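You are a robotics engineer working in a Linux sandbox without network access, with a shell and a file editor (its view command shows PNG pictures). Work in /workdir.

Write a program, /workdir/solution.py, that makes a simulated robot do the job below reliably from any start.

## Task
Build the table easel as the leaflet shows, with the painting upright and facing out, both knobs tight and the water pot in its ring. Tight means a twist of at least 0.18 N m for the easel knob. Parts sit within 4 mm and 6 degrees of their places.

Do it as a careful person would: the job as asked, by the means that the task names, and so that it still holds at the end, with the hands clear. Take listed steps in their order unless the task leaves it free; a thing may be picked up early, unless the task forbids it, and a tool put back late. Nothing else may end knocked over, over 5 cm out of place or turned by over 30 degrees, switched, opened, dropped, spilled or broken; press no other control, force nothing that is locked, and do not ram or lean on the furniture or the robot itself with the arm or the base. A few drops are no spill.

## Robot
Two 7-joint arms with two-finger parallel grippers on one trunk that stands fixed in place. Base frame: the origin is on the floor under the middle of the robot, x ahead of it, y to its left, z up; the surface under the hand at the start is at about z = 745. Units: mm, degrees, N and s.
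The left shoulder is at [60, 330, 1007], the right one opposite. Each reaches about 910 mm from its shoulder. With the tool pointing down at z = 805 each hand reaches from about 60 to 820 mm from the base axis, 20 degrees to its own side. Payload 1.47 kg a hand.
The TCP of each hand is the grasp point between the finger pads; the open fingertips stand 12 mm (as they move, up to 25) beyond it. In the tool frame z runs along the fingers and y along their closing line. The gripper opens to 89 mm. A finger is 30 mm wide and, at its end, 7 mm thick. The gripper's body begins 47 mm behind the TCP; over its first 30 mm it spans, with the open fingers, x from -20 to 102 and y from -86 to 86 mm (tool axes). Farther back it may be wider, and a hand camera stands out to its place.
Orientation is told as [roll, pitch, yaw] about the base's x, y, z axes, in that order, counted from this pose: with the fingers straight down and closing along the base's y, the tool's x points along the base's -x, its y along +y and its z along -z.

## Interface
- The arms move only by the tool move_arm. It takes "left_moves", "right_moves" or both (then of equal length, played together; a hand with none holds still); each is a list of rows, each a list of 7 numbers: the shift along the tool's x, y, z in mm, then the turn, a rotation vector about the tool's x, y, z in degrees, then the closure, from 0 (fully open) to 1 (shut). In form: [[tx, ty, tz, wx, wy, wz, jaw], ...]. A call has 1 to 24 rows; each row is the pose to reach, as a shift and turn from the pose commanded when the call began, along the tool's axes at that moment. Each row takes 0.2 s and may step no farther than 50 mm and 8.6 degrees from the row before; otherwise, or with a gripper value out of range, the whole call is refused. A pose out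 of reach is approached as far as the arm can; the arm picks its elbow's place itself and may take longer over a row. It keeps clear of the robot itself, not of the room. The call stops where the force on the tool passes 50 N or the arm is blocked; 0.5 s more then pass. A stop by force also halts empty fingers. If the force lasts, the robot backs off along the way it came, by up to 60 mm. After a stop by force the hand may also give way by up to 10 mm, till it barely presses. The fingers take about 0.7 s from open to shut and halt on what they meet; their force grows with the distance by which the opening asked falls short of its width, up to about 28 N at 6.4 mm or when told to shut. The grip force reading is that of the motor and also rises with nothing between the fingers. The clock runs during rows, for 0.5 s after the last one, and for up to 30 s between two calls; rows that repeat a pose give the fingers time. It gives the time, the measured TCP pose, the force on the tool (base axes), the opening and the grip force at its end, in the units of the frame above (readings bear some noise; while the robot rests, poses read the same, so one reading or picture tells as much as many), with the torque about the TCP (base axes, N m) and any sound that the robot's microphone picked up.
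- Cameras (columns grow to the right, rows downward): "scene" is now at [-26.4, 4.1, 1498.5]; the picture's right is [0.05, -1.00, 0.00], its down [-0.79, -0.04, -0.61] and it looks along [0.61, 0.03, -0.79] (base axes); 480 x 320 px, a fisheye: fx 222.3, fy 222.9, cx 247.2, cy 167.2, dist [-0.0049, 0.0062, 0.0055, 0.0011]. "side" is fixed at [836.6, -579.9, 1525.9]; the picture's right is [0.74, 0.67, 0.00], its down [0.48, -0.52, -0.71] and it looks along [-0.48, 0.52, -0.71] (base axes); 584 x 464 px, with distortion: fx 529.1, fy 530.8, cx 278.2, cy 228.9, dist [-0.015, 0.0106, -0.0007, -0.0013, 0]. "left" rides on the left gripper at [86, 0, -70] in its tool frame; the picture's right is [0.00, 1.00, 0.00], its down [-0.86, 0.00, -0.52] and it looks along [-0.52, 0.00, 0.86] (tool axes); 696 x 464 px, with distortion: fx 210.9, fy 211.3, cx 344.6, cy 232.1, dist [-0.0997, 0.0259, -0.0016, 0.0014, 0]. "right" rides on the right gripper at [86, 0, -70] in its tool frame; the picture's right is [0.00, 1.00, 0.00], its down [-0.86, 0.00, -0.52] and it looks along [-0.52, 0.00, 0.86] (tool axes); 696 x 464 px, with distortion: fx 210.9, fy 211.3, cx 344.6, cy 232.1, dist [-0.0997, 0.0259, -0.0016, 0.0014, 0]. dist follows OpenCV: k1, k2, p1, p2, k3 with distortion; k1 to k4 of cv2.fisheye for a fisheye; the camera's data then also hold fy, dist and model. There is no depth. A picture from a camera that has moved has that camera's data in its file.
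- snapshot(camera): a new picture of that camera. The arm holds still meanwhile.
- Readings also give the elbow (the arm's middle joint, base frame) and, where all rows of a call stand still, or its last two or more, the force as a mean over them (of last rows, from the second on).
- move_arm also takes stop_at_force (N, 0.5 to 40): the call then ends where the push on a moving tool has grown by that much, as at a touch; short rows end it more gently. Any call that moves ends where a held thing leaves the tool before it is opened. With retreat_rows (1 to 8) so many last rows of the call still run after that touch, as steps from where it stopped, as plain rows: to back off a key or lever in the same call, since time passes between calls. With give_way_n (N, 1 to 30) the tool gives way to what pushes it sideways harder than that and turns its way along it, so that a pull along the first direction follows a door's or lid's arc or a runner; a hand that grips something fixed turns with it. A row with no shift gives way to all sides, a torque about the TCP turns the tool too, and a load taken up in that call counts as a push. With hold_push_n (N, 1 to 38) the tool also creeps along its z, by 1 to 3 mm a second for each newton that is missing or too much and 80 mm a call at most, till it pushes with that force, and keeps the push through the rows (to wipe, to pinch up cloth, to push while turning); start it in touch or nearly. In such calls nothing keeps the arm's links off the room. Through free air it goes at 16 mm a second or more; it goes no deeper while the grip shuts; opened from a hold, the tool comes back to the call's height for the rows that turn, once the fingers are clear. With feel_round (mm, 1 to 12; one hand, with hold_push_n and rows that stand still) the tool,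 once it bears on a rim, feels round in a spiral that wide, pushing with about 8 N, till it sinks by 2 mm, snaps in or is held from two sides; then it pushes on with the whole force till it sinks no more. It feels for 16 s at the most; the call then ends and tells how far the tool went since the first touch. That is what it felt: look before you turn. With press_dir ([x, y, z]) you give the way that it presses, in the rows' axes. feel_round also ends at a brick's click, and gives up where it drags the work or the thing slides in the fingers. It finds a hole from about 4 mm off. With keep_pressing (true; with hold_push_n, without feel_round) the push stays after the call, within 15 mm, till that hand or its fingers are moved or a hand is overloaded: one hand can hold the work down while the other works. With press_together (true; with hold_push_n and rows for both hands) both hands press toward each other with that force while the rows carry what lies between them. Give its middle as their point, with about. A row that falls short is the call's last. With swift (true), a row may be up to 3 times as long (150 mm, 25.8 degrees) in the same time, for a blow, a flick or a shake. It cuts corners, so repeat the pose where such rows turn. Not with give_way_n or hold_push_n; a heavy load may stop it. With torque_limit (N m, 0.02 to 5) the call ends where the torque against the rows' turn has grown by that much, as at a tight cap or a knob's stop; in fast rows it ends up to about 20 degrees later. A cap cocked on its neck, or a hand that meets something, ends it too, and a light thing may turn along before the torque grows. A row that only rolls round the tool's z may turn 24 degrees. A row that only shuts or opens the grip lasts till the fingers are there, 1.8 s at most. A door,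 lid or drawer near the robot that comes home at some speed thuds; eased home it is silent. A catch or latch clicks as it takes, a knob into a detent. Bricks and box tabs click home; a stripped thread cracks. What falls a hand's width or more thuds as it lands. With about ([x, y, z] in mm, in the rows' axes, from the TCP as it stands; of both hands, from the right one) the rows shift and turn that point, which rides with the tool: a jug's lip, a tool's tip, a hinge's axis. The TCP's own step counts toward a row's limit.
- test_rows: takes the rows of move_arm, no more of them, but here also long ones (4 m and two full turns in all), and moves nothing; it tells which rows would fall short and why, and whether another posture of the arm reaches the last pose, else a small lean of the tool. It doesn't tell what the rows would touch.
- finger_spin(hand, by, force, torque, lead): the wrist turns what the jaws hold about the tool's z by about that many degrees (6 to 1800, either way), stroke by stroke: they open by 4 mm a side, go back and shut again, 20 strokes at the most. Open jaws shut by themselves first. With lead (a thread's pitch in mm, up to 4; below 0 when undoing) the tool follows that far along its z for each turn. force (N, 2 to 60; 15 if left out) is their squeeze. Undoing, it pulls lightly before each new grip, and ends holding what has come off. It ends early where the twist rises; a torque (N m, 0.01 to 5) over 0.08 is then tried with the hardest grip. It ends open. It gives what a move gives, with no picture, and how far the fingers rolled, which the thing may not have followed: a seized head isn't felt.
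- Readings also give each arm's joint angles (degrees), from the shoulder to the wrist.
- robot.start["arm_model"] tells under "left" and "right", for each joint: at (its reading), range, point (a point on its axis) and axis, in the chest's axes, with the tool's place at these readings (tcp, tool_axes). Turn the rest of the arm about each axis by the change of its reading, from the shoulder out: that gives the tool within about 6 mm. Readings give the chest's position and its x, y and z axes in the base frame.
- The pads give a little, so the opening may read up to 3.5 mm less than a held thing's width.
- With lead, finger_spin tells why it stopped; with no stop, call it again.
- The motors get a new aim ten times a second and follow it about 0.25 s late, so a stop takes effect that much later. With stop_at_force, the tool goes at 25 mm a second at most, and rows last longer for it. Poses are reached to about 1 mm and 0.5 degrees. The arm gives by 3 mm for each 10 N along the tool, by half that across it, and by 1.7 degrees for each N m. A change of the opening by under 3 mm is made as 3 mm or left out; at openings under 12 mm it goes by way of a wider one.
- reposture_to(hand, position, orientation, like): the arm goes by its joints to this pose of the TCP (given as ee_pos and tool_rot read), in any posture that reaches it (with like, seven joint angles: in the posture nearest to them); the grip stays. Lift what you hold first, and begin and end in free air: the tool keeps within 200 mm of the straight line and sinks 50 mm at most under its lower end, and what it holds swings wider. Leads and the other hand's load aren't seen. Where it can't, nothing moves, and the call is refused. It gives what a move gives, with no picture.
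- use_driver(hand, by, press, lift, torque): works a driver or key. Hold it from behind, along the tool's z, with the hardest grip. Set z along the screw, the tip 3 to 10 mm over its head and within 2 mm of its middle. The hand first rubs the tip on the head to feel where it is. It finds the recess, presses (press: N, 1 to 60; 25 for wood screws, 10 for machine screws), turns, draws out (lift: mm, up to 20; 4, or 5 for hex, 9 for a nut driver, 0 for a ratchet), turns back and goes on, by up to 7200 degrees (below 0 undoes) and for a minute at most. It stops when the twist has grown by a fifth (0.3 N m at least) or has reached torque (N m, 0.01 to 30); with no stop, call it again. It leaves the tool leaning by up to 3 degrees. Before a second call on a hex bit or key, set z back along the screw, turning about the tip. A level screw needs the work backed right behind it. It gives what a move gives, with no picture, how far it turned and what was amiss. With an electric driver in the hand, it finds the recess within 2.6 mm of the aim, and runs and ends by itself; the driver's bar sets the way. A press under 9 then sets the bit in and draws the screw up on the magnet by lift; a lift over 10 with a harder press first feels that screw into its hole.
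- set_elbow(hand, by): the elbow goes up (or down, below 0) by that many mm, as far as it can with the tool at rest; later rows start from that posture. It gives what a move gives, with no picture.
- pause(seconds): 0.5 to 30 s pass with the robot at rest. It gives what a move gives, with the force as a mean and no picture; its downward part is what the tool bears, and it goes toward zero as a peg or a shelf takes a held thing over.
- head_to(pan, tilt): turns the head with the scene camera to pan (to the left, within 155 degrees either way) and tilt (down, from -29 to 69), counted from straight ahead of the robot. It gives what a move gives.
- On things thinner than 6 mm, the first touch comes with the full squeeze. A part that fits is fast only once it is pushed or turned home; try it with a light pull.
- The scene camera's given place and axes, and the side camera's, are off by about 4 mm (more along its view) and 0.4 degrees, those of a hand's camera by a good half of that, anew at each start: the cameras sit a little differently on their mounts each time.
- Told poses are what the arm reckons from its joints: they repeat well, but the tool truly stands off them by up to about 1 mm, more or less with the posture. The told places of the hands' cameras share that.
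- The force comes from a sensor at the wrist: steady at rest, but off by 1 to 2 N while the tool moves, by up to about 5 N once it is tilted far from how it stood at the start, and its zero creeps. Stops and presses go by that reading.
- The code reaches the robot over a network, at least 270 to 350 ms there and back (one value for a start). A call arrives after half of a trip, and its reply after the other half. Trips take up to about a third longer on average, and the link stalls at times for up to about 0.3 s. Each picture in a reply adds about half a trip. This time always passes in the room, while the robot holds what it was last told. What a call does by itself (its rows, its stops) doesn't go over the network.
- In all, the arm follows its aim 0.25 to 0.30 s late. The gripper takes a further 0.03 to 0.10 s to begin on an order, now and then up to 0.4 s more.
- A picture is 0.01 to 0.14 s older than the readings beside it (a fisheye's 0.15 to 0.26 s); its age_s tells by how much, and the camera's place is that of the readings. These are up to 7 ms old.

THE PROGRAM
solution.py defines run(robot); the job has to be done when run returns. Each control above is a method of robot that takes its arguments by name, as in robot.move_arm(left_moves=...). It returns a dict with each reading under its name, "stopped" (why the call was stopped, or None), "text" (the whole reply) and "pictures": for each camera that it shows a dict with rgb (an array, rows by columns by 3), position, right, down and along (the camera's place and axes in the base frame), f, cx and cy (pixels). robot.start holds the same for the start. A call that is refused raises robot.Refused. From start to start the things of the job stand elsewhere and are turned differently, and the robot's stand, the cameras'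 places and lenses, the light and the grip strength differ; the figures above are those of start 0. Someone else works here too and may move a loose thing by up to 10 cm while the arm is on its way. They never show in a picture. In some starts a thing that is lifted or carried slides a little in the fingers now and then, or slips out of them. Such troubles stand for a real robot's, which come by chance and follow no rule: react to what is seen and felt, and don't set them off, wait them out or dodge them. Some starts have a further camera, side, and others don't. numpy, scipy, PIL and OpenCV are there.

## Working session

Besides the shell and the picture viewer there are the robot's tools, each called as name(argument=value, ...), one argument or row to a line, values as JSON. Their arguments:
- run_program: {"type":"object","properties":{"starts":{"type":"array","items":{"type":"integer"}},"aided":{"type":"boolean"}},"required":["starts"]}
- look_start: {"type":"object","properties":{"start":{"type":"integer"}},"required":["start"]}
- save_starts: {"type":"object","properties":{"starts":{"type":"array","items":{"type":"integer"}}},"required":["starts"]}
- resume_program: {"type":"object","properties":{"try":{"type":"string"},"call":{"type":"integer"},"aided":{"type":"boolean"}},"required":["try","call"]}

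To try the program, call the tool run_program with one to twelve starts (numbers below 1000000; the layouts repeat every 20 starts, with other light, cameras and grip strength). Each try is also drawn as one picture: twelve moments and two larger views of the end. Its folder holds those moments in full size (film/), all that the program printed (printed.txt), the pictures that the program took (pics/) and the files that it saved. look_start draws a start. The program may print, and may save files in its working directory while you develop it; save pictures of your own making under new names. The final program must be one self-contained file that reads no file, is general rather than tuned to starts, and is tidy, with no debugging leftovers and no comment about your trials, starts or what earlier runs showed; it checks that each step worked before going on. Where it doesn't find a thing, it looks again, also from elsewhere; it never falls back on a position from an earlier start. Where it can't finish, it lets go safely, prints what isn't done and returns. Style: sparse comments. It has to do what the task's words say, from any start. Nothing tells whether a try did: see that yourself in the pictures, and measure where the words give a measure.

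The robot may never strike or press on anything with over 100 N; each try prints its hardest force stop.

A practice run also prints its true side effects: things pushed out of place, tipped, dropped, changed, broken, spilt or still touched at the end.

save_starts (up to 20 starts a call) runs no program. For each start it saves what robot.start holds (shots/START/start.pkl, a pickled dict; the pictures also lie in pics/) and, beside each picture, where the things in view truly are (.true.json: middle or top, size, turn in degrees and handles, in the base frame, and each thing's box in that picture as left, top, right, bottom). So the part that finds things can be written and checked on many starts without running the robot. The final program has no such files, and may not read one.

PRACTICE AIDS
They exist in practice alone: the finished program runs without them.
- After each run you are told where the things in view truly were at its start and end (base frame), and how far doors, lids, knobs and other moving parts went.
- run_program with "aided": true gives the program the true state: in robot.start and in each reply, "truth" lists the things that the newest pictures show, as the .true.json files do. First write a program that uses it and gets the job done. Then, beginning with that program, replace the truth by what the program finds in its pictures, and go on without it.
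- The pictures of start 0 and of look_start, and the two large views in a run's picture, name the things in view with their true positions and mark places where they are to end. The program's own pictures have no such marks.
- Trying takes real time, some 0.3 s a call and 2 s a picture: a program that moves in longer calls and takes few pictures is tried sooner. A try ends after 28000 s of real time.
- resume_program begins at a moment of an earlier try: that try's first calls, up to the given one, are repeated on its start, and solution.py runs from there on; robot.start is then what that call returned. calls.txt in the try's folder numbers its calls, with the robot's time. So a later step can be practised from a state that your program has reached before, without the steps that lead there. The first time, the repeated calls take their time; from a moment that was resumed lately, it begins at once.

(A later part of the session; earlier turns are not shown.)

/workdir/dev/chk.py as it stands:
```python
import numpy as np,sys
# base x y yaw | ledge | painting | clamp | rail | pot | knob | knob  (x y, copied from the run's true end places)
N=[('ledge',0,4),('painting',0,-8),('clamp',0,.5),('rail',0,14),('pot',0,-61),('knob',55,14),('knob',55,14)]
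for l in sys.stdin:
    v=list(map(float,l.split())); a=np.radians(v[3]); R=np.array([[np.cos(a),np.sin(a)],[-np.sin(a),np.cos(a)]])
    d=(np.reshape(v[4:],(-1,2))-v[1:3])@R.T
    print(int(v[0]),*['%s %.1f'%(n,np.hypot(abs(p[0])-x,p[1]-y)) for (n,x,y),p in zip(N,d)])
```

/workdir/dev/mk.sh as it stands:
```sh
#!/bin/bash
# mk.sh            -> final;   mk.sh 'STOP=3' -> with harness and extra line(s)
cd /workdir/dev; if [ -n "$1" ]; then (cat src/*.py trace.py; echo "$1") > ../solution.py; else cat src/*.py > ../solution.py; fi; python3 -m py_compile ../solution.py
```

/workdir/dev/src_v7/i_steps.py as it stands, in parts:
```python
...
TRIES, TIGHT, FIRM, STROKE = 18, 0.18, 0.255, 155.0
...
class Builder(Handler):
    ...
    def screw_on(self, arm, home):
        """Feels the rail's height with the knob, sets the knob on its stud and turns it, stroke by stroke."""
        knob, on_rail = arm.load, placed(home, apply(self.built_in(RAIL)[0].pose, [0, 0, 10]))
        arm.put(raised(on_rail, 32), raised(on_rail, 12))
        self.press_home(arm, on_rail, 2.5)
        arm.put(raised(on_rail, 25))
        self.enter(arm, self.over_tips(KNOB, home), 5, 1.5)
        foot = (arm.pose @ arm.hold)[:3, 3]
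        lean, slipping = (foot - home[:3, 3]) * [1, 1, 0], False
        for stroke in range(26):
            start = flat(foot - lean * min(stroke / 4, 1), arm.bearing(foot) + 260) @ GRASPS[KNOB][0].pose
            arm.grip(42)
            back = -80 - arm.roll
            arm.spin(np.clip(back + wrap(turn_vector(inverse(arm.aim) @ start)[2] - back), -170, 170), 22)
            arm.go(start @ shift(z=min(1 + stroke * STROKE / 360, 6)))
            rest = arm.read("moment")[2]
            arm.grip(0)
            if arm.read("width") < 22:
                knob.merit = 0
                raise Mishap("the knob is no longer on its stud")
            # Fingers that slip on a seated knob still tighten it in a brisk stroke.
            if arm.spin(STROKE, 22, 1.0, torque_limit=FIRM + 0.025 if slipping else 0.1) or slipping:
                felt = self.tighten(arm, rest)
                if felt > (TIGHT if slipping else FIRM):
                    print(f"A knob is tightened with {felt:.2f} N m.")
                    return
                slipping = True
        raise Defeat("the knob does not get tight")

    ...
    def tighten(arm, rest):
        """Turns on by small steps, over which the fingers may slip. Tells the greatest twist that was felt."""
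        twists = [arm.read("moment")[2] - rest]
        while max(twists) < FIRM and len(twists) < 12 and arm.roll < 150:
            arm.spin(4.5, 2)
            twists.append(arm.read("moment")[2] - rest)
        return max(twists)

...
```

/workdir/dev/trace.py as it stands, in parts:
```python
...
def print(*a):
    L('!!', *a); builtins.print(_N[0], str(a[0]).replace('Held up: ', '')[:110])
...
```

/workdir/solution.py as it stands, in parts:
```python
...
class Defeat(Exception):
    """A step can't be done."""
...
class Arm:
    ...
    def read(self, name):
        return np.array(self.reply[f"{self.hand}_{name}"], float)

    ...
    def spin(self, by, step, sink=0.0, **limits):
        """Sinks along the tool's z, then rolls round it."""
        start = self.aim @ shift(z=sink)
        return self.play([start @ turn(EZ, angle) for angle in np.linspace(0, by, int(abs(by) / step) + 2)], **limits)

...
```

```bash
cd /workdir && ls runs | tr '\n' ' ' | cut -c1-1500; echo; grep -l "fing" runs/*/log.txt | head -20; grep -h " fing " runs/*/log.txt | cut -c1-330 | head -20; echo; for d in 032_start120 034_start301; do echo $d; grep -B16 "tightened with 0.\(1\|2[0-2]\)" runs/$d/log.txt | sed -E 's/\[ *[-0-9. ]+\] \[ *([-0-9. ]+)\] F/\1 F/' | cut -c1-150 | tail -40; done
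```

```text
002_start0 003_start2 004_start2 005_start2 006_start2 007_start2 008_start2 009_start2 010_start2 011_start2 012_start0 012_start1 012_start2 012_start3 012_start4 012_start5 012_start6 012_start7 012_start8 012_start9 013_start10 013_start11 013_start13 013_start16 013_start17 013_start18 013_start19 014_start1 015_start1 015_start16 015_start3 015_start8 016_start20 016_start22 016_start23 016_start25 016_start27 016_start31 016_start36 016_start39 017_start20 018_start25 019_start25 020_start41 020_start44 020_start46 020_start48 020_start49 020_start52 020_start54 020_start57 021_start40 021_start46 021_start48 021_start49 021_start50 021_start53 021_start54 021_start57 022_start61 022_start65 022_start66 022_start72 022_start73 022_start74 022_start75 022_start78 023_start80 023_start82 023_start83 023_start87 023_start88 023_start90 023_start96 023_start99 024_start100 024_start101 024_start104 024_start109 024_start110 024_start111 024_start113 024_start117 025_start111 026_start111 027_start102 027_start103 027_start105 027_start106 027_start107 027_start108 027_start112 027_start114 028_start115 028_start116 028_start118 028_start119 028_start120 028_start126 028_start131 028_start133 029_start120 030_start120 031_start200 031_start201 031_start202 031_start203 031_start204 031_start205 031_start206 031_start207 032_start120 032_start200 032_start201 032_start203 032_start205 032_start207 032_start221 033_start201 034_start300 034_start301 034_start308 034_start309 

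runs/014_start1/log.txt
runs/016_start20/log.txt
runs/016_start27/log.txt
runs/016_start31/log.txt
runs/018_start25/log.txt
runs/020_start41/log.txt
runs/020_start44/log.txt
runs/020_start46/log.txt
runs/020_start48/log.txt
runs/020_start49/log.txt
runs/020_start52/log.txt
runs/020_start54/log.txt
runs/020_start57/log.txt
runs/021_start46/log.txt
runs/021_start48/log.txt
runs/021_start49/log.txt
runs/021_start53/log.txt
runs/021_start54/log.txt
runs/021_start57/log.txt
runs/022_start61/log.txt

032_start120
[408 805s]    r move 1  0.2  0.  98.3 F [-0.2 -0.4 -0.2] Mz 0.0 w 42.0 J [ -3  69 127] 
[409 808s]    r move 9  -0.1  -0.1 -91.6 F [ 0.  -0.3  0. ] Mz 0.0 w 42.0 J [ -6  69 -40] 
[410 810s]    r move 5  -0.1  -0.1 -56.9 F [ 0.  -0.3 -0.2] Mz 0.0 w 42.0 J [ -6  70 -74] 
[411 812s]    r move 1  -0.1  -0.1 -57.  F [ 0.  -0.3  0. ] Mz 0.01 w 27.5 J [ -6  70 -74] 
[412 816s]    r move 9 {'torque': 0.28} 0.    0.1 148.  F [ 0.  -0.4  0. ] Mz 0.16 w 27.5 J [-4 69 78] 
[413 817s]    r move 4  0.1   0.2 144.  F [ 0.2 -0.4 -0.1] Mz 0.2 w 27.5 J [-5 69 82] 
[414 819s]    r move 4  0.1   0.2 139.3 F [-0.2 -0.3  0. ] Mz 0.21 w 27.5 J [-4 69 87] 
[415 821s]    r move 4  0.1   0.2 134.7 F [-0.1 -0.2  0.2] Mz 0.17 w 28.0 J [-5 69 92] 
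[416 822s]    r move 4  0.1   0.2 130.4 F [ 0.3 -0.4 -0.2] Mz 0.13 w 28.0 J [-5 69 96] 
[417 824s]    r move 4  0.1   0.2 125.6 F [-0.6 -0.4  0.1] Mz 0.05 w 28.0 J [ -4  69 101] 
[418 826s]    r move 4  0.   0. 121. F [-0.1 -0.3 -0.1] Mz 0.07 w 27.5 J [ -4  69 105] 
[419 828s]    r move 4  0.1   0.  116.6 F [-1.5 -0.3  0.4] Mz 0.06 w 27.5 J [ -4  69 109] 
[420 829s]    r move 4  0.1   0.1 112.4 F [-0.1 -0.3 -0.2] Mz 0.2 w 27.5 J [ -4  69 113] 
[421 831s]    r move 4  0.1   0.1 107.6 F [ 0.  -0.1 -0.1] Mz 0.19 w 27.5 J [ -4  69 118] 
[422 833s]    r move 4  0.1   0.1 103.4 F [-0.1 -0.4  0. ] Mz 0.18 w 27.5 J [ -4  69 122] 
[423 834s]    r move 4  0.1 -0.2 98.7 F [-0.5 -0.6 -0.1] Mz 0.18 w 28.0 J [ -3  69 127] 
[423 834s] !! A knob is tightened with 0.21 N m.
--
[535 1052s]    r move 1  0.1  0.  94.4 F [-0.1  0.   0.1] Mz -0.01 w 42.5 J [  1  72 118] 
[536 1054s]    r move 9  -0.2  -0.2 -95.4 F [-0.1  0.1  0.4] Mz 0.0 w 42.5 J [ -1  72 -49] 
[537 1056s]    r move 4  0.    0.2 -65.8 F [ 0.1 -0.1  0. ] Mz -0.02 w 42.5 J [ -1  72 -79] 
[538 1057s]    r move 1  0.    0.2 -65.9 F [-0.1 -0.1  0.1] Mz -0.03 w 28.0 J [ -1  72 -79] 
[539 1061s]    r move 9 {'torque': 0.28} 0.   -0.1 139.3 F [-0.3 -0.2 -0.1] Mz 0.07 w 28.0 J [ 0 72 74] 
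[540 1063s]    r move 4  0.1  -0.1 135.  F [-0.1 -0.3  0. ] Mz 0.06 w 27.5 J [ 0 72 78] 
[541 1065s]    r move 4  0.2   0.  130.6 F [ 0.  -0.5  0.3] Mz 0.06 w 27.5 J [ 0 72 83] 
[542 1066s]    r move 4  0.2  -0.1 125.9 F [-0.1 -0.2  0.1] Mz 0.09 w 27.5 J [ 0 72 87] 
[543 1068s]    r move 4  0.3  -0.1 121.6 F [-0.4 -0.5  0.1] Mz 0.16 w 27.5 J [ 0 72 92] 
[544 1070s]    r move 4  0.    0.3 117.  F [-0.2 -0.5  0.3] Mz 0.18 w 27.5 J [ 0 72 97] 
[545 1072s]    r move 4  -0.2  -0.2 112.4 F [-0.9 -0.2  0. ] Mz 0.12 w 27.5 J [  1  72 100] 
[546 1073s]    r move 4  -0.1  -0.1 108.2 F [-0.4 -0.4  0. ] Mz 0.13 w 28.0 J [  1  72 104] 
[547 1075s]    r move 4  0.    0.  103.4 F [-0.4 -0.1 -0.2] Mz 0.1 w 28.0 J [  1  72 109] 
[548 1077s]    r move 4  0.1  0.  99.  F [-0.1  0.2  0.2] Mz 0.08 w 27.5 J [  1  72 114] 
[549 1078s]    r move 4  0.1  0.  94.6 F [-0.5 -0.4  0.2] Mz 0.06 w 27.5 J [  1  72 118] 
[550 1080s]    r move 4  0.2  0.1 90.1 F [-0.6 -0.2  0. ] Mz 0.08 w 27.5 J [  1  72 122] 
[550 1080s] !! A knob is tightened with 0.20 N m.
034_start301grep: runs/034_start301/log.txt: No such file or directory
```

```bash
cd /workdir && for d in 010_start2 011_start2 029_start120 030_start120; do echo "== $d"; ls runs/$d; cut -c1-420 runs/$d/printed.txt | tail -22; done; tail -42 runs/030_start120/solution.py | cut -c1-220
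```

```text
== 010_start2
calls.txt
end.pkl
film.png
printed.txt
solution.py
sp0.pkl
sp1.pkl
sp2.pkl
sp3.pkl
sp4.pkl
left_mean force: [0.44, 0.06, -0.21]
left_moment: [-0.01, 0.04, 0.0]
left_width: 39.6
left_grip_force: 0.1
left_joint angles: [145.2, 44.3, -149.8, 132.6, 20.6, 87.9, -103.0]
left_elbow: [-66.0, 209.9, 1248.0]
right_ee_pos: [436.2, -58.8, 1013.7]
right_tool_rot: [-1.9, -0.6, 174.4]
right_wrist_force: [0.1, -0.1, 0.3]
right_mean force: [0.12, -0.37, 0.23]
right_moment: [0.0, 0.01, 0.0]
right_width: 42.0
right_grip_force: 0.0
right_joint angles: [122.3, 31.3, -102.9, 111.1, 33.1, 78.6, 15.6]
right_elbow: [27.0, -183.0, 1264.2]
chest position: [0.1, -0.2, 1006.9]
chest axes: [[1.0, 0.0, 0.0], [0.0, 1.0, 0.0], [0.0, 0.0, 1.0]]
head pan, tilt: [6.3, 59.5]
fingers rolled: 10.0
strokes: 2
stopped: the twist at the wrist rose to the torque asked for
   TRUTH [('el base', [454.0, -6.0, 759.0], 79.0, 0), ('el knob', [429.0, -58.0, 989.0], 148.0, 0), ('el knob', [329.0, -427.0, 757.0], 77.0, 180)]
== 011_start2
calls.txt
film.png
printed.txt
solution.py
689.5 turn0 [ 432.7  -59.  1001.7] [ -0.2   0.4 145.6] F [-1.6 -2.9 19.8] M [-0.11  0.32  0.23] w 27.6 23.2 
691.3 turn1 [ 432.7  -59.1 1001.7] [ -0.1   0.2 140.6] F [-1.7 -4.3 19.3] M [-0.05  0.2   0.29] w 27.6 23.2 
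692.9 turn2 [ 432.8  -59.5 1001.7] [ -0.3   0.5 135.5] F [-1.7 -4.6 19.7] M [-0.18  0.29  0.32] w 27.6 23.2 
694.6 turn3 [ 432.2  -60.  1001.6] [ -0.4   0.6 130.7] F [-1.7 -4.5 19.4] M [-0.13  0.26  0.33] w 27.6 23.0 
696.4 turn4 [ 432.6  -60.  1001.6] [ -0.2   0.5 125.6] F [-1.9 -5.4 20. ] M [-0.16  0.26  0.27] w 28.0 23.1 
698.1 turn5 [ 432.4  -59.8 1001.6] [ -0.3   0.6 120.6] F [-1.8 -3.4 19.9] M [-0.18  0.23  0.19] w 27.6 22.8 
   TRUTH [('el base', [455.0, -6.0, 759.0], 79.0, 0), ('upright', [452.0, 50.0, 870.0], -101.0, 1), ('upright', [431.0, -58.0, 870.0], -103.0, 0), ('el knob', [432.0, -58.0, 989.0], 143.0, 0), ('el knob', [329.0, -427.0, 757.0], 77.0, 180)]
700.2 open [ 433.2  -59.4 1001.9] [ -0.2   0.6 120.7] F [ 0.1 -0.3  0.1] M [0.03 0.02 0.01] w 44.8 0.1 
   TRUTH [('el base', [455.0, -6.0, 759.0], 79.0, 0), ('upright', [451.0, 51.0, 870.0], -101.0, 0), ('upright', [430.0, -58.0, 870.0], -102.0, 0), ('el knob', [429.0, -57.0, 989.0], 144.0, 0), ('el knob', [329.0, -427.0, 757.0], 77.0, 180)]
704.3 back0 [ 433.9  -60.5 1001.9] [ -0.2   0.1 122. ] F [-1.  -2.8 13.1] M [-0.05  0.28 -0.03] w 27.6 23.3 
706.0 back1 [ 433.9  -60.6 1001.9] [ -0.2   0.1 123.8] F [-1.3 -2.6 11.4] M [-0.06  0.19 -0.24] w 27.6 22.8 
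707.7 back2 [ 433.7  -60.4 1001.9] [ -0.1   0.1 125.4] F [-1.3 -2.2 11.4] M [-0.1   0.22 -0.24] w 27.6 22.4 
709.4 back3 [ 433.6  -60.1 1001.8] [ -0.1   0.1 127.6] F [-1.2 -2.  11.6] M [-0.12  0.2  -0.22] w 28.0 23.0 
711.0 back4 [ 433.8  -60.  1001.6] [ -0.1   0.2 129.8] F [-0.9 -2.1 11.1] M [-0.06  0.22 -0.22] w 28.0 23.1 
712.8 back5 [ 434.   -60.  1001.6] [ -0.1   0.1 131.6] F [-1.6 -0.8 12.7] M [-0.09  0.22 -0.19] w 28.0 22.5 
714.4 back6 [ 434.2  -59.8 1001.6] [ -0.1   0.1 134.1] F [-1.3 -1.  13.1] M [-0.09  0.24 -0.16] w 27.6 22.5 
716.1 back7 [ 434.2  -59.5 1001.6] [ -0.1   0.1 135.9] F [-1.4 -0.9 13.2] M [-0.1   0.28 -0.18] w 27.6 22.7 
717.8 back8 [ 433.6  -59.2 1002. ] [ -0.1   0.1 137.9] F [-1.1 -0.8 11.2] M [-0.11  0.21 -0.17] w 27.6 22.6 
719.5 back9 [ 433.2  -59.3 1002. ] [ -0.2   0.  140. ] F [-1.2 -0.1 12.9] M [-0.04  0.22 -0.17] w 27.6 23.1 
721.2 back10 [ 433.4  -59.3 1001.8] [ -0.2  -0.1 141.7] F [-1.   0.  10.7] M [-0.01  0.22 -0.19] w 27.6 22.9 
722.9 back11 [ 433.5  -59.2 1001.8] [ -0.3   0.  143.7] F [-1.4 -0.4 13. ] M [-0.03  0.26 -0.22] w 27.6 23.0 
   TRUTH [('el base', [455.0, -6.0, 759.0], 79.0, 0), ('upright', [449.0, 51.0, 870.0], -100.0, 1), ('upright', [432.0, -58.0, 870.0], -98.0, 1), ('el knob', [433.0, -59.0, 989.0], 148.0, 1), ('el knob', [329.0, -427.0, 757.0], 77.0, 180)]
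== 029_start120
calls.txt
film.png
printed.txt
solution.py
s 146.2 0.09 (-175.0, -8.0)
s 143.4 0.12 (-178.0, -8.0)
s 140.3 0.15 (179.0, -8.0)
s 137.6 0.18 (177.0, -8.0)
s 134.4 0.17 (176.0, -8.0)
s 131.7 0.18 (175.0, -8.0)
s 128.5 0.19 (175.0, -8.0)
s 125.7 0.17 (175.0, -8.0)
s 122.3 0.14 (175.0, -8.0)
p 113.4 0.06 (175.0, -8.0)
p 104.4 0.09 (175.0, -8.0)
p 95.5 0.19 (174.0, -8.0)
p 86.4 0.15 (174.0, -8.0)
p 77.2 0.07 (174.0, -8.0)
p 68.4 0.06 (174.0, -8.0)
medium 23.5 0.1 (173.0, -9.0)
medium -5.3 -0.11 (171.0, -10.0)
medium -5.3 -0.05 (171.0, -10.0)
fast -5.2 -0.04 (171.0, -10.0)
fast -5.2 -0.03 (171.0, -10.0)
fast -5.2 -0.02 (171.0, -10.0)
open -5.2 0.0 (171.0, -10.0)
== 030_start120
calls.txt
film.png
printed.txt
solution.py
pre 159.1 0.01 (-162.0, -8.0) 
0.04 0.05 0.06 0.14 0.19 0.18 0.18 0.14 0.09 slow 118.8 0.09 (175.0, -8.0) 
medium -106.1 0.02 (173.0, -8.0) 
medium -151.3 0.11 (172.0, -8.0) 
medium 164.1 0.16 (172.0, -8.0) 
fast -106.5 0.03 (170.0, -8.0) 
fast -151.5 0.02 (169.0, -8.0) 
fast 164.1 0.19 (168.0, -8.0) 
lim.3 163.7 0.16 (167.0, -9.0) 
0.14 0.15 0.14 0.09 0.06 open 141.4 0.01 (167.0, -8.0) 
import numpy as np
def run(robot):
    def mv(rows,**k): return robot.move_arm(right_moves=rows,**k)
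    def yaw():
        T=robot.snapshot(camera='right')['truth']; p=np.array(r['right_ee_pos'])
        k=min([t for t in T if t['name'].endswith('knob')],key=lambda t:np.linalg.norm(t['centre']-p))
        u=min([t for t in T if t['name'].endswith('upright')] or [k],key=lambda t:np.linalg.norm(t['centre']-p))
        return k['yaw'],u['yaw']
    def show(tag): print(tag,r['right_tool_rot'][2],r['right_moment'][2],yaw(),str(r['stopped'] or '')[30:150])
    def back(by):
        mv([[0,0,0,0,0,0,.53]]); mv([[0,0,0,0,0,a,.53] for a in np.linspace(0,-by,12)]); mv([[0,0,0,0,0,0,1]])
    r=mv([[0,0,1,0,0,a,1] for a in np.linspace(0,135,8)]); show('pre')
    for i in range(9):
        r=mv([[0,0,0,0,0,a,1] for a in (0,1.5,3,4.5)]); print(r['right_moment'][2],end=' ')
    show('slow')
    back(180)
    for j in range(3):
        r=mv([[0,0,0,0,0,a,1] for a in np.linspace(0,45,7)]); show('medium')
    back(135)
    for j in range(3):
        r=mv([[0,0,0,0,0,a,1] for a in (22.5,45)]); show('fast')
    back(135)
    r=mv([[0,0,0,0,0,a,1] for a in np.linspace(0,135,7)],torque_limit=0.3); show('lim.3')
    for i in range(5):
        r=mv([[0,0,0,0,0,a,1] for a in (0,1.5,3,4.5)]); print(r['right_moment'][2],end=' ')
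    r=mv([[0,0,0,0,0,0,.5]]); show('open')
```

```bash
cd /workdir && python3 - <<'EOF'
p='/workdir/dev/src/i_steps.py'; s=open(p).read()
old='''        lean, slipping = (foot - home[:3, 3]) * [1, 1, 0], False
'''
new='''        lean, twists = (foot - home[:3, 3]) * [1, 1, 0], []
'''
assert old in s; s=s.replace(old,new)
a=s.index('            # Fingers that slip on a seated knob'); b=s.index('        raise Defeat("the knob does not get tight")')
s=s[:a]+'''            # Fingers that slip on a seated knob still tighten it a little with each brisk stroke.
            if arm.spin(STROKE, 22, 1.0, torque_limit=FIRM + 0.025 if twists else 0.1) or twists:
                slips = sum(felt > 0.8 * TIGHT for felt in twists)
                twists.append(self.tighten(arm, rest))
                if max(twists) > max(FIRM - 0.022 * slips, TIGHT):
                    print(f"A knob is tightened with {max(twists):.2f} N m.")
                    return
'''+s[b:]
open(p,'w').write(s)
EOF
cd dev && ./mk.sh && cd .. && diff dev/final_v7.py solution.py; awk 'length>120' solution.py | wc -l; python3 -m pyflakes solution.py 2>/dev/null; cp solution.py dev/final_v8.py
```

```text
583a584,585
> BUSH = np.r_[circle(9.1, 3.5, 16), circle(9.1, -0.2, 16), circle(4, -0.2)]
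> HALO = np.array([point for point in lattice([square(0, 0, 36, 0, 0)], 1.5) if length(point) < 18])
613a616,624
> def brass_seen(pose, view):
>     """How much brass shows at a knob: where its bush is, lying so, and elsewhere."""
>     middle = apply(pose, KNOB.middle)
>     facing = placed(aligning(EZ, unit(view.eye - middle)), middle)
>     bush = apply(inverse(facing) @ pose, BUSH[~KNOB.hides(BUSH, apply(inverse(pose), view.eye))])
>     near = (length(HALO[:, None, :2] - bush[:, :2]) < 3.5).any(1)
>     return [view.match(YELLOW, apply(facing, HALO[chosen])).sum() for chosen in (near, ~near)]
> 
> 
616c627
<     share, shown = agreement(kind, pose, views, others)
---
>     (share, shown), credit = agreement(kind, pose, views, others), 0
618a630,634
>     if kind is KNOB and pose[2, 3] < TABLE + 70:
>         # A knob's outline is much the same any way up; its bush tells how it lies.
>         meant, stray = np.sum([(0, 0)] + [brass_seen(pose, view) for view in views], axis=0)
>         share *= 1 - 0.5 * ramp(stray - 0.15 * meant, 1, 8)
>         credit = 0.3 * ramp(meant - 2 * stray, 1, 12)
621,622c637,638
<     return share * (0.3 + 0.7 * matches.mean()), shown * (share - 0.35) + 2 * (matches - 0.3).sum() * (
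<         not isinstance(kind.paint, int))
---
>     merit = credit + (1 - credit) * share * (0.3 + 0.7 * matches.mean())
>     return merit, shown * (share - 0.35) + 2 * (matches - 0.3).sum() * (not isinstance(kind.paint, int))
1339a1356,1357
>         if thing.kind is KNOB:
>             views += self.look_from(arm, [pose @ shift(-70, y) for pose in above for y in (0, -30, 30)], 1)
1866c1884
<         lean, slipping = (foot - home[:3, 3]) * [1, 1, 0], False
---
>         lean, twists = (foot - home[:3, 3]) * [1, 1, 0], []
1878,1882c1896,1901
<             # Fingers that slip on a seated knob still tighten it in a brisk stroke.
<             if arm.spin(STROKE, 22, 1.0, torque_limit=FIRM + 0.025 if slipping else 0.1) or slipping:
<                 felt = self.tighten(arm, rest)
<                 if felt > (TIGHT if slipping else FIRM):
<                     print(f"A knob is tightened with {felt:.2f} N m.")
---
>             # Fingers that slip on a seated knob still tighten it a little with each brisk stroke.
>             if arm.spin(STROKE, 22, 1.0, torque_limit=FIRM + 0.025 if twists else 0.1) or twists:
>                 slips = sum(felt > 0.8 * TIGHT for felt in twists)
>                 twists.append(self.tighten(arm, rest))
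>                 if max(twists) > max(FIRM - 0.022 * slips, TIGHT):
>                     print(f"A knob is tightened with {max(twists):.2f} N m.")
1884d1902
<                 slipping = True
0
```

run_program(
  starts=[376,378,396,416,402,403],
)

```text
start 376: the program ran to its end; ended at 1054 s after 527 calls; force stops 0; side effects: none; picture: runs/050_start376/film.png
truly, at the start (base frame, mm): easel base middle [460.0, -89.0, 759.0], turned -92.0 degrees; easel upright middle [575.0, 240.0, 872.0], turned -90.0 degrees; riser block middle [528.0, 334.0, 756.0], turned 38.0 degrees; easel upright middle [575.0, 170.0, 872.0], turned -90.0 degrees; riser block middle [484.0, 108.0, 764.0], turned -5.0 degrees; canvas ledge middle [422.0, 170.0, 765.0], turned -90.0 degrees; flower painting middle [570.0, -310.0, 813.0], turned -90.0 degrees; clamp bar middle [481.0, -310.0, 773.0], turned -90.0 degrees; head rail middle [340.0, 170.0, 766.0], turned -90.0 degrees; blue water pot middle [326.0, -237.0, 771.0], turned 24.0 degrees; easel knob middle [644.0, -346.0, 757.0], turned -143.0 degrees; easel knob middle [460.0, -451.0, 759.0], turned -159.0 degrees; easel parts board middle [460.0, 170.0, 761.0], turned -90.0 degrees; easel leaflet middle [773.0, -57.0, 878.0], turned -87.0 degrees; easel fittings board middle [460.0, -310.0, 758.0], turned -90.0 degrees
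truly, at the end (base frame, mm): easel base middle [459.0, -88.0, 759.0], turned -92.0 degrees; easel upright middle [475.0, -34.0, 870.0], turned -93.0 degrees; riser block middle [475.0, -34.0, 784.0], turned -1.0 degrees; easel upright middle [471.0, -144.0, 870.0], turned -92.0 degrees; riser block middle [471.0, -144.0, 784.0], turned -4.0 degrees; canvas ledge middle [463.0, -88.0, 807.0], turned -92.0 degrees; flower painting middle [450.0, -88.0, 867.0], turned -92.0 degrees; clamp bar middle [460.0, -88.0, 937.0], turned -92.0 degrees; head rail middle [473.0, -89.0, 972.0], turned -91.0 degrees; blue water pot middle [398.0, -85.0, 769.0], turned -119.0 degrees; easel knob middle [471.0, -144.0, 989.0], turned -58.0 degrees; easel knob middle [476.0, -34.0, 989.0], turned 57.0 degrees; easel fittings board middle [460.0, -310.0, 758.0], turned -90.0 degrees
A knob is tightened with 0.26 N m.
A knob is tightened with 0.27 N m.
The easel is built.

start 378: the program ran to its end; ended at 1195 s after 614 calls; force stops 0; side effects: none; picture: runs/050_start378/film.png
truly, at the start (base frame, mm): easel base middle [423.0, 39.0, 759.0], turned -87.0 degrees; easel upright middle [495.0, 362.0, 872.0], turned -83.0 degrees; riser block middle [417.0, 395.0, 764.0], turned -6.0 degrees; easel upright middle [503.0, 292.0, 872.0], turned -83.0 degrees; riser block middle [519.0, 222.0, 764.0], turned 176.0 degrees; canvas ledge middle [351.0, 274.0, 765.0], turned -83.0 degrees; flower painting middle [522.0, -255.0, 813.0], turned -99.0 degrees; clamp bar middle [434.0, -241.0, 773.0], turned -99.0 degrees; head rail middle [270.0, 265.0, 766.0], turned -83.0 degrees; blue water pot middle [377.0, -168.0, 771.0], turned -75.0 degrees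; easel knob middle [263.0, -244.0, 765.0], turned 68.0 degrees; easel knob middle [256.0, -302.0, 765.0], turned 41.0 degrees; easel fittings board middle [413.0, -238.0, 758.0], turned -99.0 degrees; easel parts board middle [389.0, 279.0, 761.0], turned -83.0 degrees; easel leaflet middle [733.0, 13.0, 878.0], turned -90.0 degrees
truly, at the end (base frame, mm): easel base middle [423.0, 39.0, 759.0], turned -87.0 degrees; easel upright middle [434.0, 95.0, 870.0], turned -89.0 degrees; riser block middle [434.0, 95.0, 784.0], turned -87.0 degrees; easel upright middle [440.0, -15.0, 870.0], turned -87.0 degrees; riser block middle [440.0, -15.0, 784.0], turned -178.0 degrees; canvas ledge middle [427.0, 39.0, 807.0], turned -87.0 degrees; flower painting middle [414.0, 39.0, 867.0], turned -88.0 degrees; clamp bar middle [423.0, 39.0, 937.0], turned -87.0 degrees; head rail middle [437.0, 39.0, 972.0], turned -86.0 degrees; blue water pot middle [362.0, 37.0, 769.0], turned 125.0 degrees; easel knob middle [440.0, -15.0, 989.0], turned 105.0 degrees; easel knob middle [434.0, 95.0, 989.0], turned 62.0 degrees; yellow t-shirt middle [555.0, -536.0, 773.0], its own corners (two of the hem, then the upper outer ends) [[492.0, -518.0, 747.0], [521.0, -605.0, 747.0], [551.0, -632.0, 746.0], [511.0, -454.0, 746.0]], the middle of its top edge [655.0, -557.0, 747.0], 20% lying open; easel parts board middle [389.0, 279.0, 761.0], turned -83.0 degrees
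A knob is tightened with 0.21 N m.
A knob is tightened with 0.21 N m.
The easel is built.

start 396: the program ran to its end; ended at 1160 s after 588 calls; force stops 0; side effects: none; picture: runs/050_start396/film.png
truly, at the start (base frame, mm): easel base middle [460.0, -89.0, 759.0], turned -92.0 degrees; easel upright middle [575.0, 240.0, 872.0], turned -90.0 degrees; riser block middle [528.0, 334.0, 756.0], turned 38.0 degrees; easel upright middle [575.0, 170.0, 872.0], turned -90.0 degrees; riser block middle [484.0, 108.0, 764.0], turned -5.0 degrees; canvas ledge middle [422.0, 170.0, 765.0], turned -90.0 degrees; flower painting middle [570.0, -310.0, 813.0], turned -90.0 degrees; clamp bar middle [481.0, -310.0, 773.0], turned -90.0 degrees; head rail middle [340.0, 170.0, 766.0], turned -90.0 degrees; blue water pot middle [326.0, -237.0, 771.0], turned 24.0 degrees; easel knob middle [644.0, -346.0, 757.0], turned -143.0 degrees; easel knob middle [460.0, -451.0, 759.0], turned -159.0 degrees; easel fittings board middle [460.0, -310.0, 758.0], turned -90.0 degrees; easel parts board middle [460.0, 170.0, 761.0], turned -90.0 degrees
truly, at the end (base frame, mm): easel base middle [459.0, -88.0, 759.0], turned -92.0 degrees; easel upright middle [476.0, -34.0, 870.0], turned 86.0 degrees; riser block middle [476.0, -34.0, 784.0], turned -2.0 degrees; easel upright middle [471.0, -144.0, 870.0], turned 178.0 degrees; riser block middle [471.0, -144.0, 784.0], turned -3.0 degrees; canvas ledge middle [463.0, -88.0, 807.0], turned -92.0 degrees; flower painting middle [451.0, -86.0, 867.0], turned -92.0 degrees; clamp bar middle [460.0, -89.0, 937.0], turned -92.0 degrees; head rail middle [473.0, -89.0, 972.0], turned -92.0 degrees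; blue water pot middle [398.0, -85.0, 769.0], turned -117.0 degrees; easel knob middle [471.0, -144.0, 989.0], turned -29.0 degrees; easel knob middle [476.0, -34.0, 989.0], turned 75.0 degrees; easel fittings board middle [460.0, -310.0, 758.0], turned -90.0 degrees
A knob is tightened with 0.26 N m.
A knob is tightened with 0.23 N m.
The easel is built.

start 416: the program ran to its end; ended at 1081 s after 530 calls; force stops 0; side effects: none; picture: runs/050_start416/film.png
truly, at the start (base frame, mm): easel base middle [460.0, -89.0, 759.0], turned -92.0 degrees; easel upright middle [575.0, 240.0, 872.0], turned -90.0 degrees; riser block middle [528.0, 334.0, 756.0], turned 38.0 degrees; easel upright middle [575.0, 170.0, 872.0], turned -90.0 degrees; riser block middle [484.0, 108.0, 764.0], turned -5.0 degrees; canvas ledge middle [422.0, 170.0, 765.0], turned -90.0 degrees; flower painting middle [570.0, -310.0, 813.0], turned -90.0 degrees; clamp bar middle [481.0, -310.0, 773.0], turned -90.0 degrees; head rail middle [340.0, 170.0, 766.0], turned -90.0 degrees; blue water pot middle [326.0, -237.0, 771.0], turned 24.0 degrees; easel knob middle [644.0, -346.0, 757.0], turned -143.0 degrees; easel knob middle [460.0, -451.0, 759.0], turned -159.0 degrees; easel fittings board middle [460.0, -310.0, 758.0], turned -90.0 degrees; easel parts board middle [460.0, 170.0, 761.0], turned -90.0 degrees
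truly, at the end (base frame, mm): easel base middle [459.0, -89.0, 759.0], turned -92.0 degrees; easel upright middle [475.0, -34.0, 870.0], turned 176.0 degrees; riser block middle [475.0, -34.0, 784.0], turned -3.0 degrees; easel upright middle [471.0, -144.0, 870.0], turned 88.0 degrees; riser block middle [470.0, -144.0, 784.0], turned -3.0 degrees; canvas ledge middle [463.0, -89.0, 807.0], turned -92.0 degrees; flower painting middle [451.0, -88.0, 867.0], turned -92.0 degrees; clamp bar middle [459.0, -89.0, 937.0], turned -93.0 degrees; head rail middle [473.0, -89.0, 972.0], turned -92.0 degrees; blue water pot middle [397.0, -86.0, 769.0], turned -115.0 degrees; easel knob middle [471.0, -144.0, 989.0], turned -35.0 degrees; easel knob middle [475.0, -34.0, 989.0], turned 74.0 degrees; easel fittings board middle [460.0, -310.0, 758.0], turned -90.0 degrees
A knob is tightened with 0.29 N m.
A knob is tightened with 0.27 N m.
The easel is built.

start 402: the program ran to its end; ended at 1268 s after 615 calls; force stops 0; side effects: none; picture: runs/050_start402/film.png
truly, at the start (base frame, mm): easel base middle [456.0, -10.0, 759.0], turned 82.0 degrees; easel upright middle [575.0, 290.0, 872.0], turned -90.0 degrees; riser block middle [482.0, 300.0, 764.0], turned 89.0 degrees; easel upright middle [575.0, 220.0, 872.0], turned -90.0 degrees; riser block middle [485.0, 209.0, 764.0], turned 16.0 degrees; canvas ledge middle [422.0, 220.0, 765.0], turned -90.0 degrees; flower painting middle [570.0, -260.0, 813.0], turned -90.0 degrees; clamp bar middle [425.0, -333.0, 767.0], turned -90.0 degrees; head rail middle [340.0, 220.0, 766.0], turned -90.0 degrees; blue water pot middle [322.0, -204.0, 771.0], turned 132.0 degrees;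 easel knob middle [489.0, -417.0, 757.0], turned 159.0 degrees; easel knob middle [329.0, -427.0, 757.0], turned 77.0 degrees; easel parts board middle [460.0, 220.0, 761.0], turned -90.0 degrees; easel fittings board middle [460.0, -260.0, 758.0], turned -90.0 degrees; easel leaflet middle [798.0, -8.0, 878.0], turned -72.0 degrees
truly, at the end (base frame, mm): easel base middle [456.0, -10.0, 759.0], turned 82.0 degrees; easel upright middle [450.0, 47.0, 870.0], turned -100.0 degrees; riser block middle [450.0, 47.0, 784.0], turned -8.0 degrees; easel upright middle [434.0, -62.0, 870.0], turned -99.0 degrees; riser block middle [434.0, -62.0, 784.0], turned -8.0 degrees; canvas ledge middle [452.0, -9.0, 807.0], turned 82.0 degrees; flower painting middle [465.0, -13.0, 867.0], turned 82.0 degrees; clamp bar middle [455.0, -9.0, 937.0], turned 82.0 degrees; head rail middle [441.0, -8.0, 972.0], turned -98.0 degrees; blue water pot middle [516.0, -19.0, 769.0], turned -179.0 degrees; easel knob middle [434.0, -61.0, 990.0], turned -10.0 degrees; easel knob middle [449.0, 47.0, 989.0], turned 71.0 degrees
Held up: the fingers missed the riser.
A knob is tightened with 0.25 N m.
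A knob is tightened with 0.25 N m.
The easel is built.

start 403: the program ran to its end; ended at 1418 s after 703 calls; force stops 0; side effects: none; picture: runs/050_start403/film.png
truly, at the start (base frame, mm): easel base middle [531.0, 23.0, 759.0], turned -99.0 degrees; easel upright middle [621.0, 335.0, 872.0], turned -95.0 degrees; riser block middle [505.0, 410.0, 761.0], turned 23.0 degrees; easel upright middle [616.0, 265.0, 872.0], turned -95.0 degrees; riser block middle [571.0, 262.0, 764.0], turned -163.0 degrees; canvas ledge middle [463.0, 278.0, 765.0], turned -95.0 degrees; flower painting middle [626.0, -205.0, 813.0], turned -90.0 degrees; clamp bar middle [537.0, -206.0, 773.0], turned -90.0 degrees; head rail middle [381.0, 285.0, 766.0], turned -95.0 degrees; blue water pot middle [459.0, -199.0, 771.0], turned -96.0 degrees; easel knob middle [704.0, -255.0, 757.0], turned 155.0 degrees; easel knob middle [387.0, -256.0, 765.0], turned -109.0 degrees; easel fittings board middle [516.0, -206.0, 758.0], turned -90.0 degrees; easel parts board middle [501.0, 275.0, 761.0], turned -95.0 degrees
truly, at the end (base frame, mm): easel base middle [530.0, 23.0, 759.0], turned -99.0 degrees; easel upright middle [553.0, 76.0, 870.0], turned -101.0 degrees; riser block middle [535.0, -33.0, 784.0], turned 170.0 degrees; easel upright middle [536.0, -33.0, 870.0], turned -100.0 degrees; riser block middle [553.0, 76.0, 784.0], turned 81.0 degrees; canvas ledge middle [534.0, 23.0, 807.0], turned -99.0 degrees; flower painting middle [521.0, 25.0, 867.0], turned -99.0 degrees; clamp bar middle [531.0, 24.0, 937.0], turned -99.0 degrees; head rail middle [543.0, 21.0, 972.0], turned 81.0 degrees; blue water pot middle [470.0, 34.0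, 769.0], turned 132.0 degrees; easel knob middle [553.0, 76.0, 989.0], turned 55.0 degrees; easel knob middle [536.0, -33.0, 989.0], turned 175.0 degrees
Held up: the upright does not go into its socket.
Held up: the upright has slid in the fingers.
Held up: the riser slipped out of the fingers.
Held up: the fingers missed the riser.
A knob is tightened with 0.25 N m.
A knob is tightened with 0.25 N m.
The easel is built.
```

```bash
cd /workdir && python3 dev/chk.py <<'EOF'
376 459 -88 -92 463 -88 450 -88 460 -88 473 -89 398 -85 471 -144 476 -34
378 423 39 -87 427 39 414 39 423 39 437 39 362 37 440 -15 434 95
396 459 -88 -92 463 -88 451 -86 460 -89 473 -89 398 -85 471 -144 476 -34
416 459 -89 -92 463 -89 451 -88 459 -89 473 -89 397 -86 471 -144 475 -34
402 456 -10 82 452 -9 465 -13 455 -9 441 -8 516 -19 434 -61 449 47
403 530 23 -99 534 23 521 25 531 24 543 21 470 34 553 76 536 -33
EOF
cmp solution.py dev/final_v8.py && echo v8
```

```text
376 ledge 0.1 painting 1.0 clamp 0.5 rail 0.5 pot 0.9 knob 0.5 knob 1.2
378 ledge 0.2 painting 1.1 clamp 0.5 rail 0.7 pot 1.2 knob 0.2 knob 0.4
396 ledge 0.1 painting 1.7 clamp 1.1 rail 0.5 pot 0.9 knob 0.5 knob 1.2
416 ledge 0.1 painting 0.7 clamp 0.5 rail 0.5 pot 1.4 knob 0.5 knob 0.5
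402 ledge 0.4 painting 2.2 clamp 1.1 rail 1.1 pot 0.7 knob 1.6 knob 1.0
403 ledge 0.6 painting 1.3 clamp 1.2 rail 0.8 pot 1.5 knob 1.0 knob 0.9
v8
```

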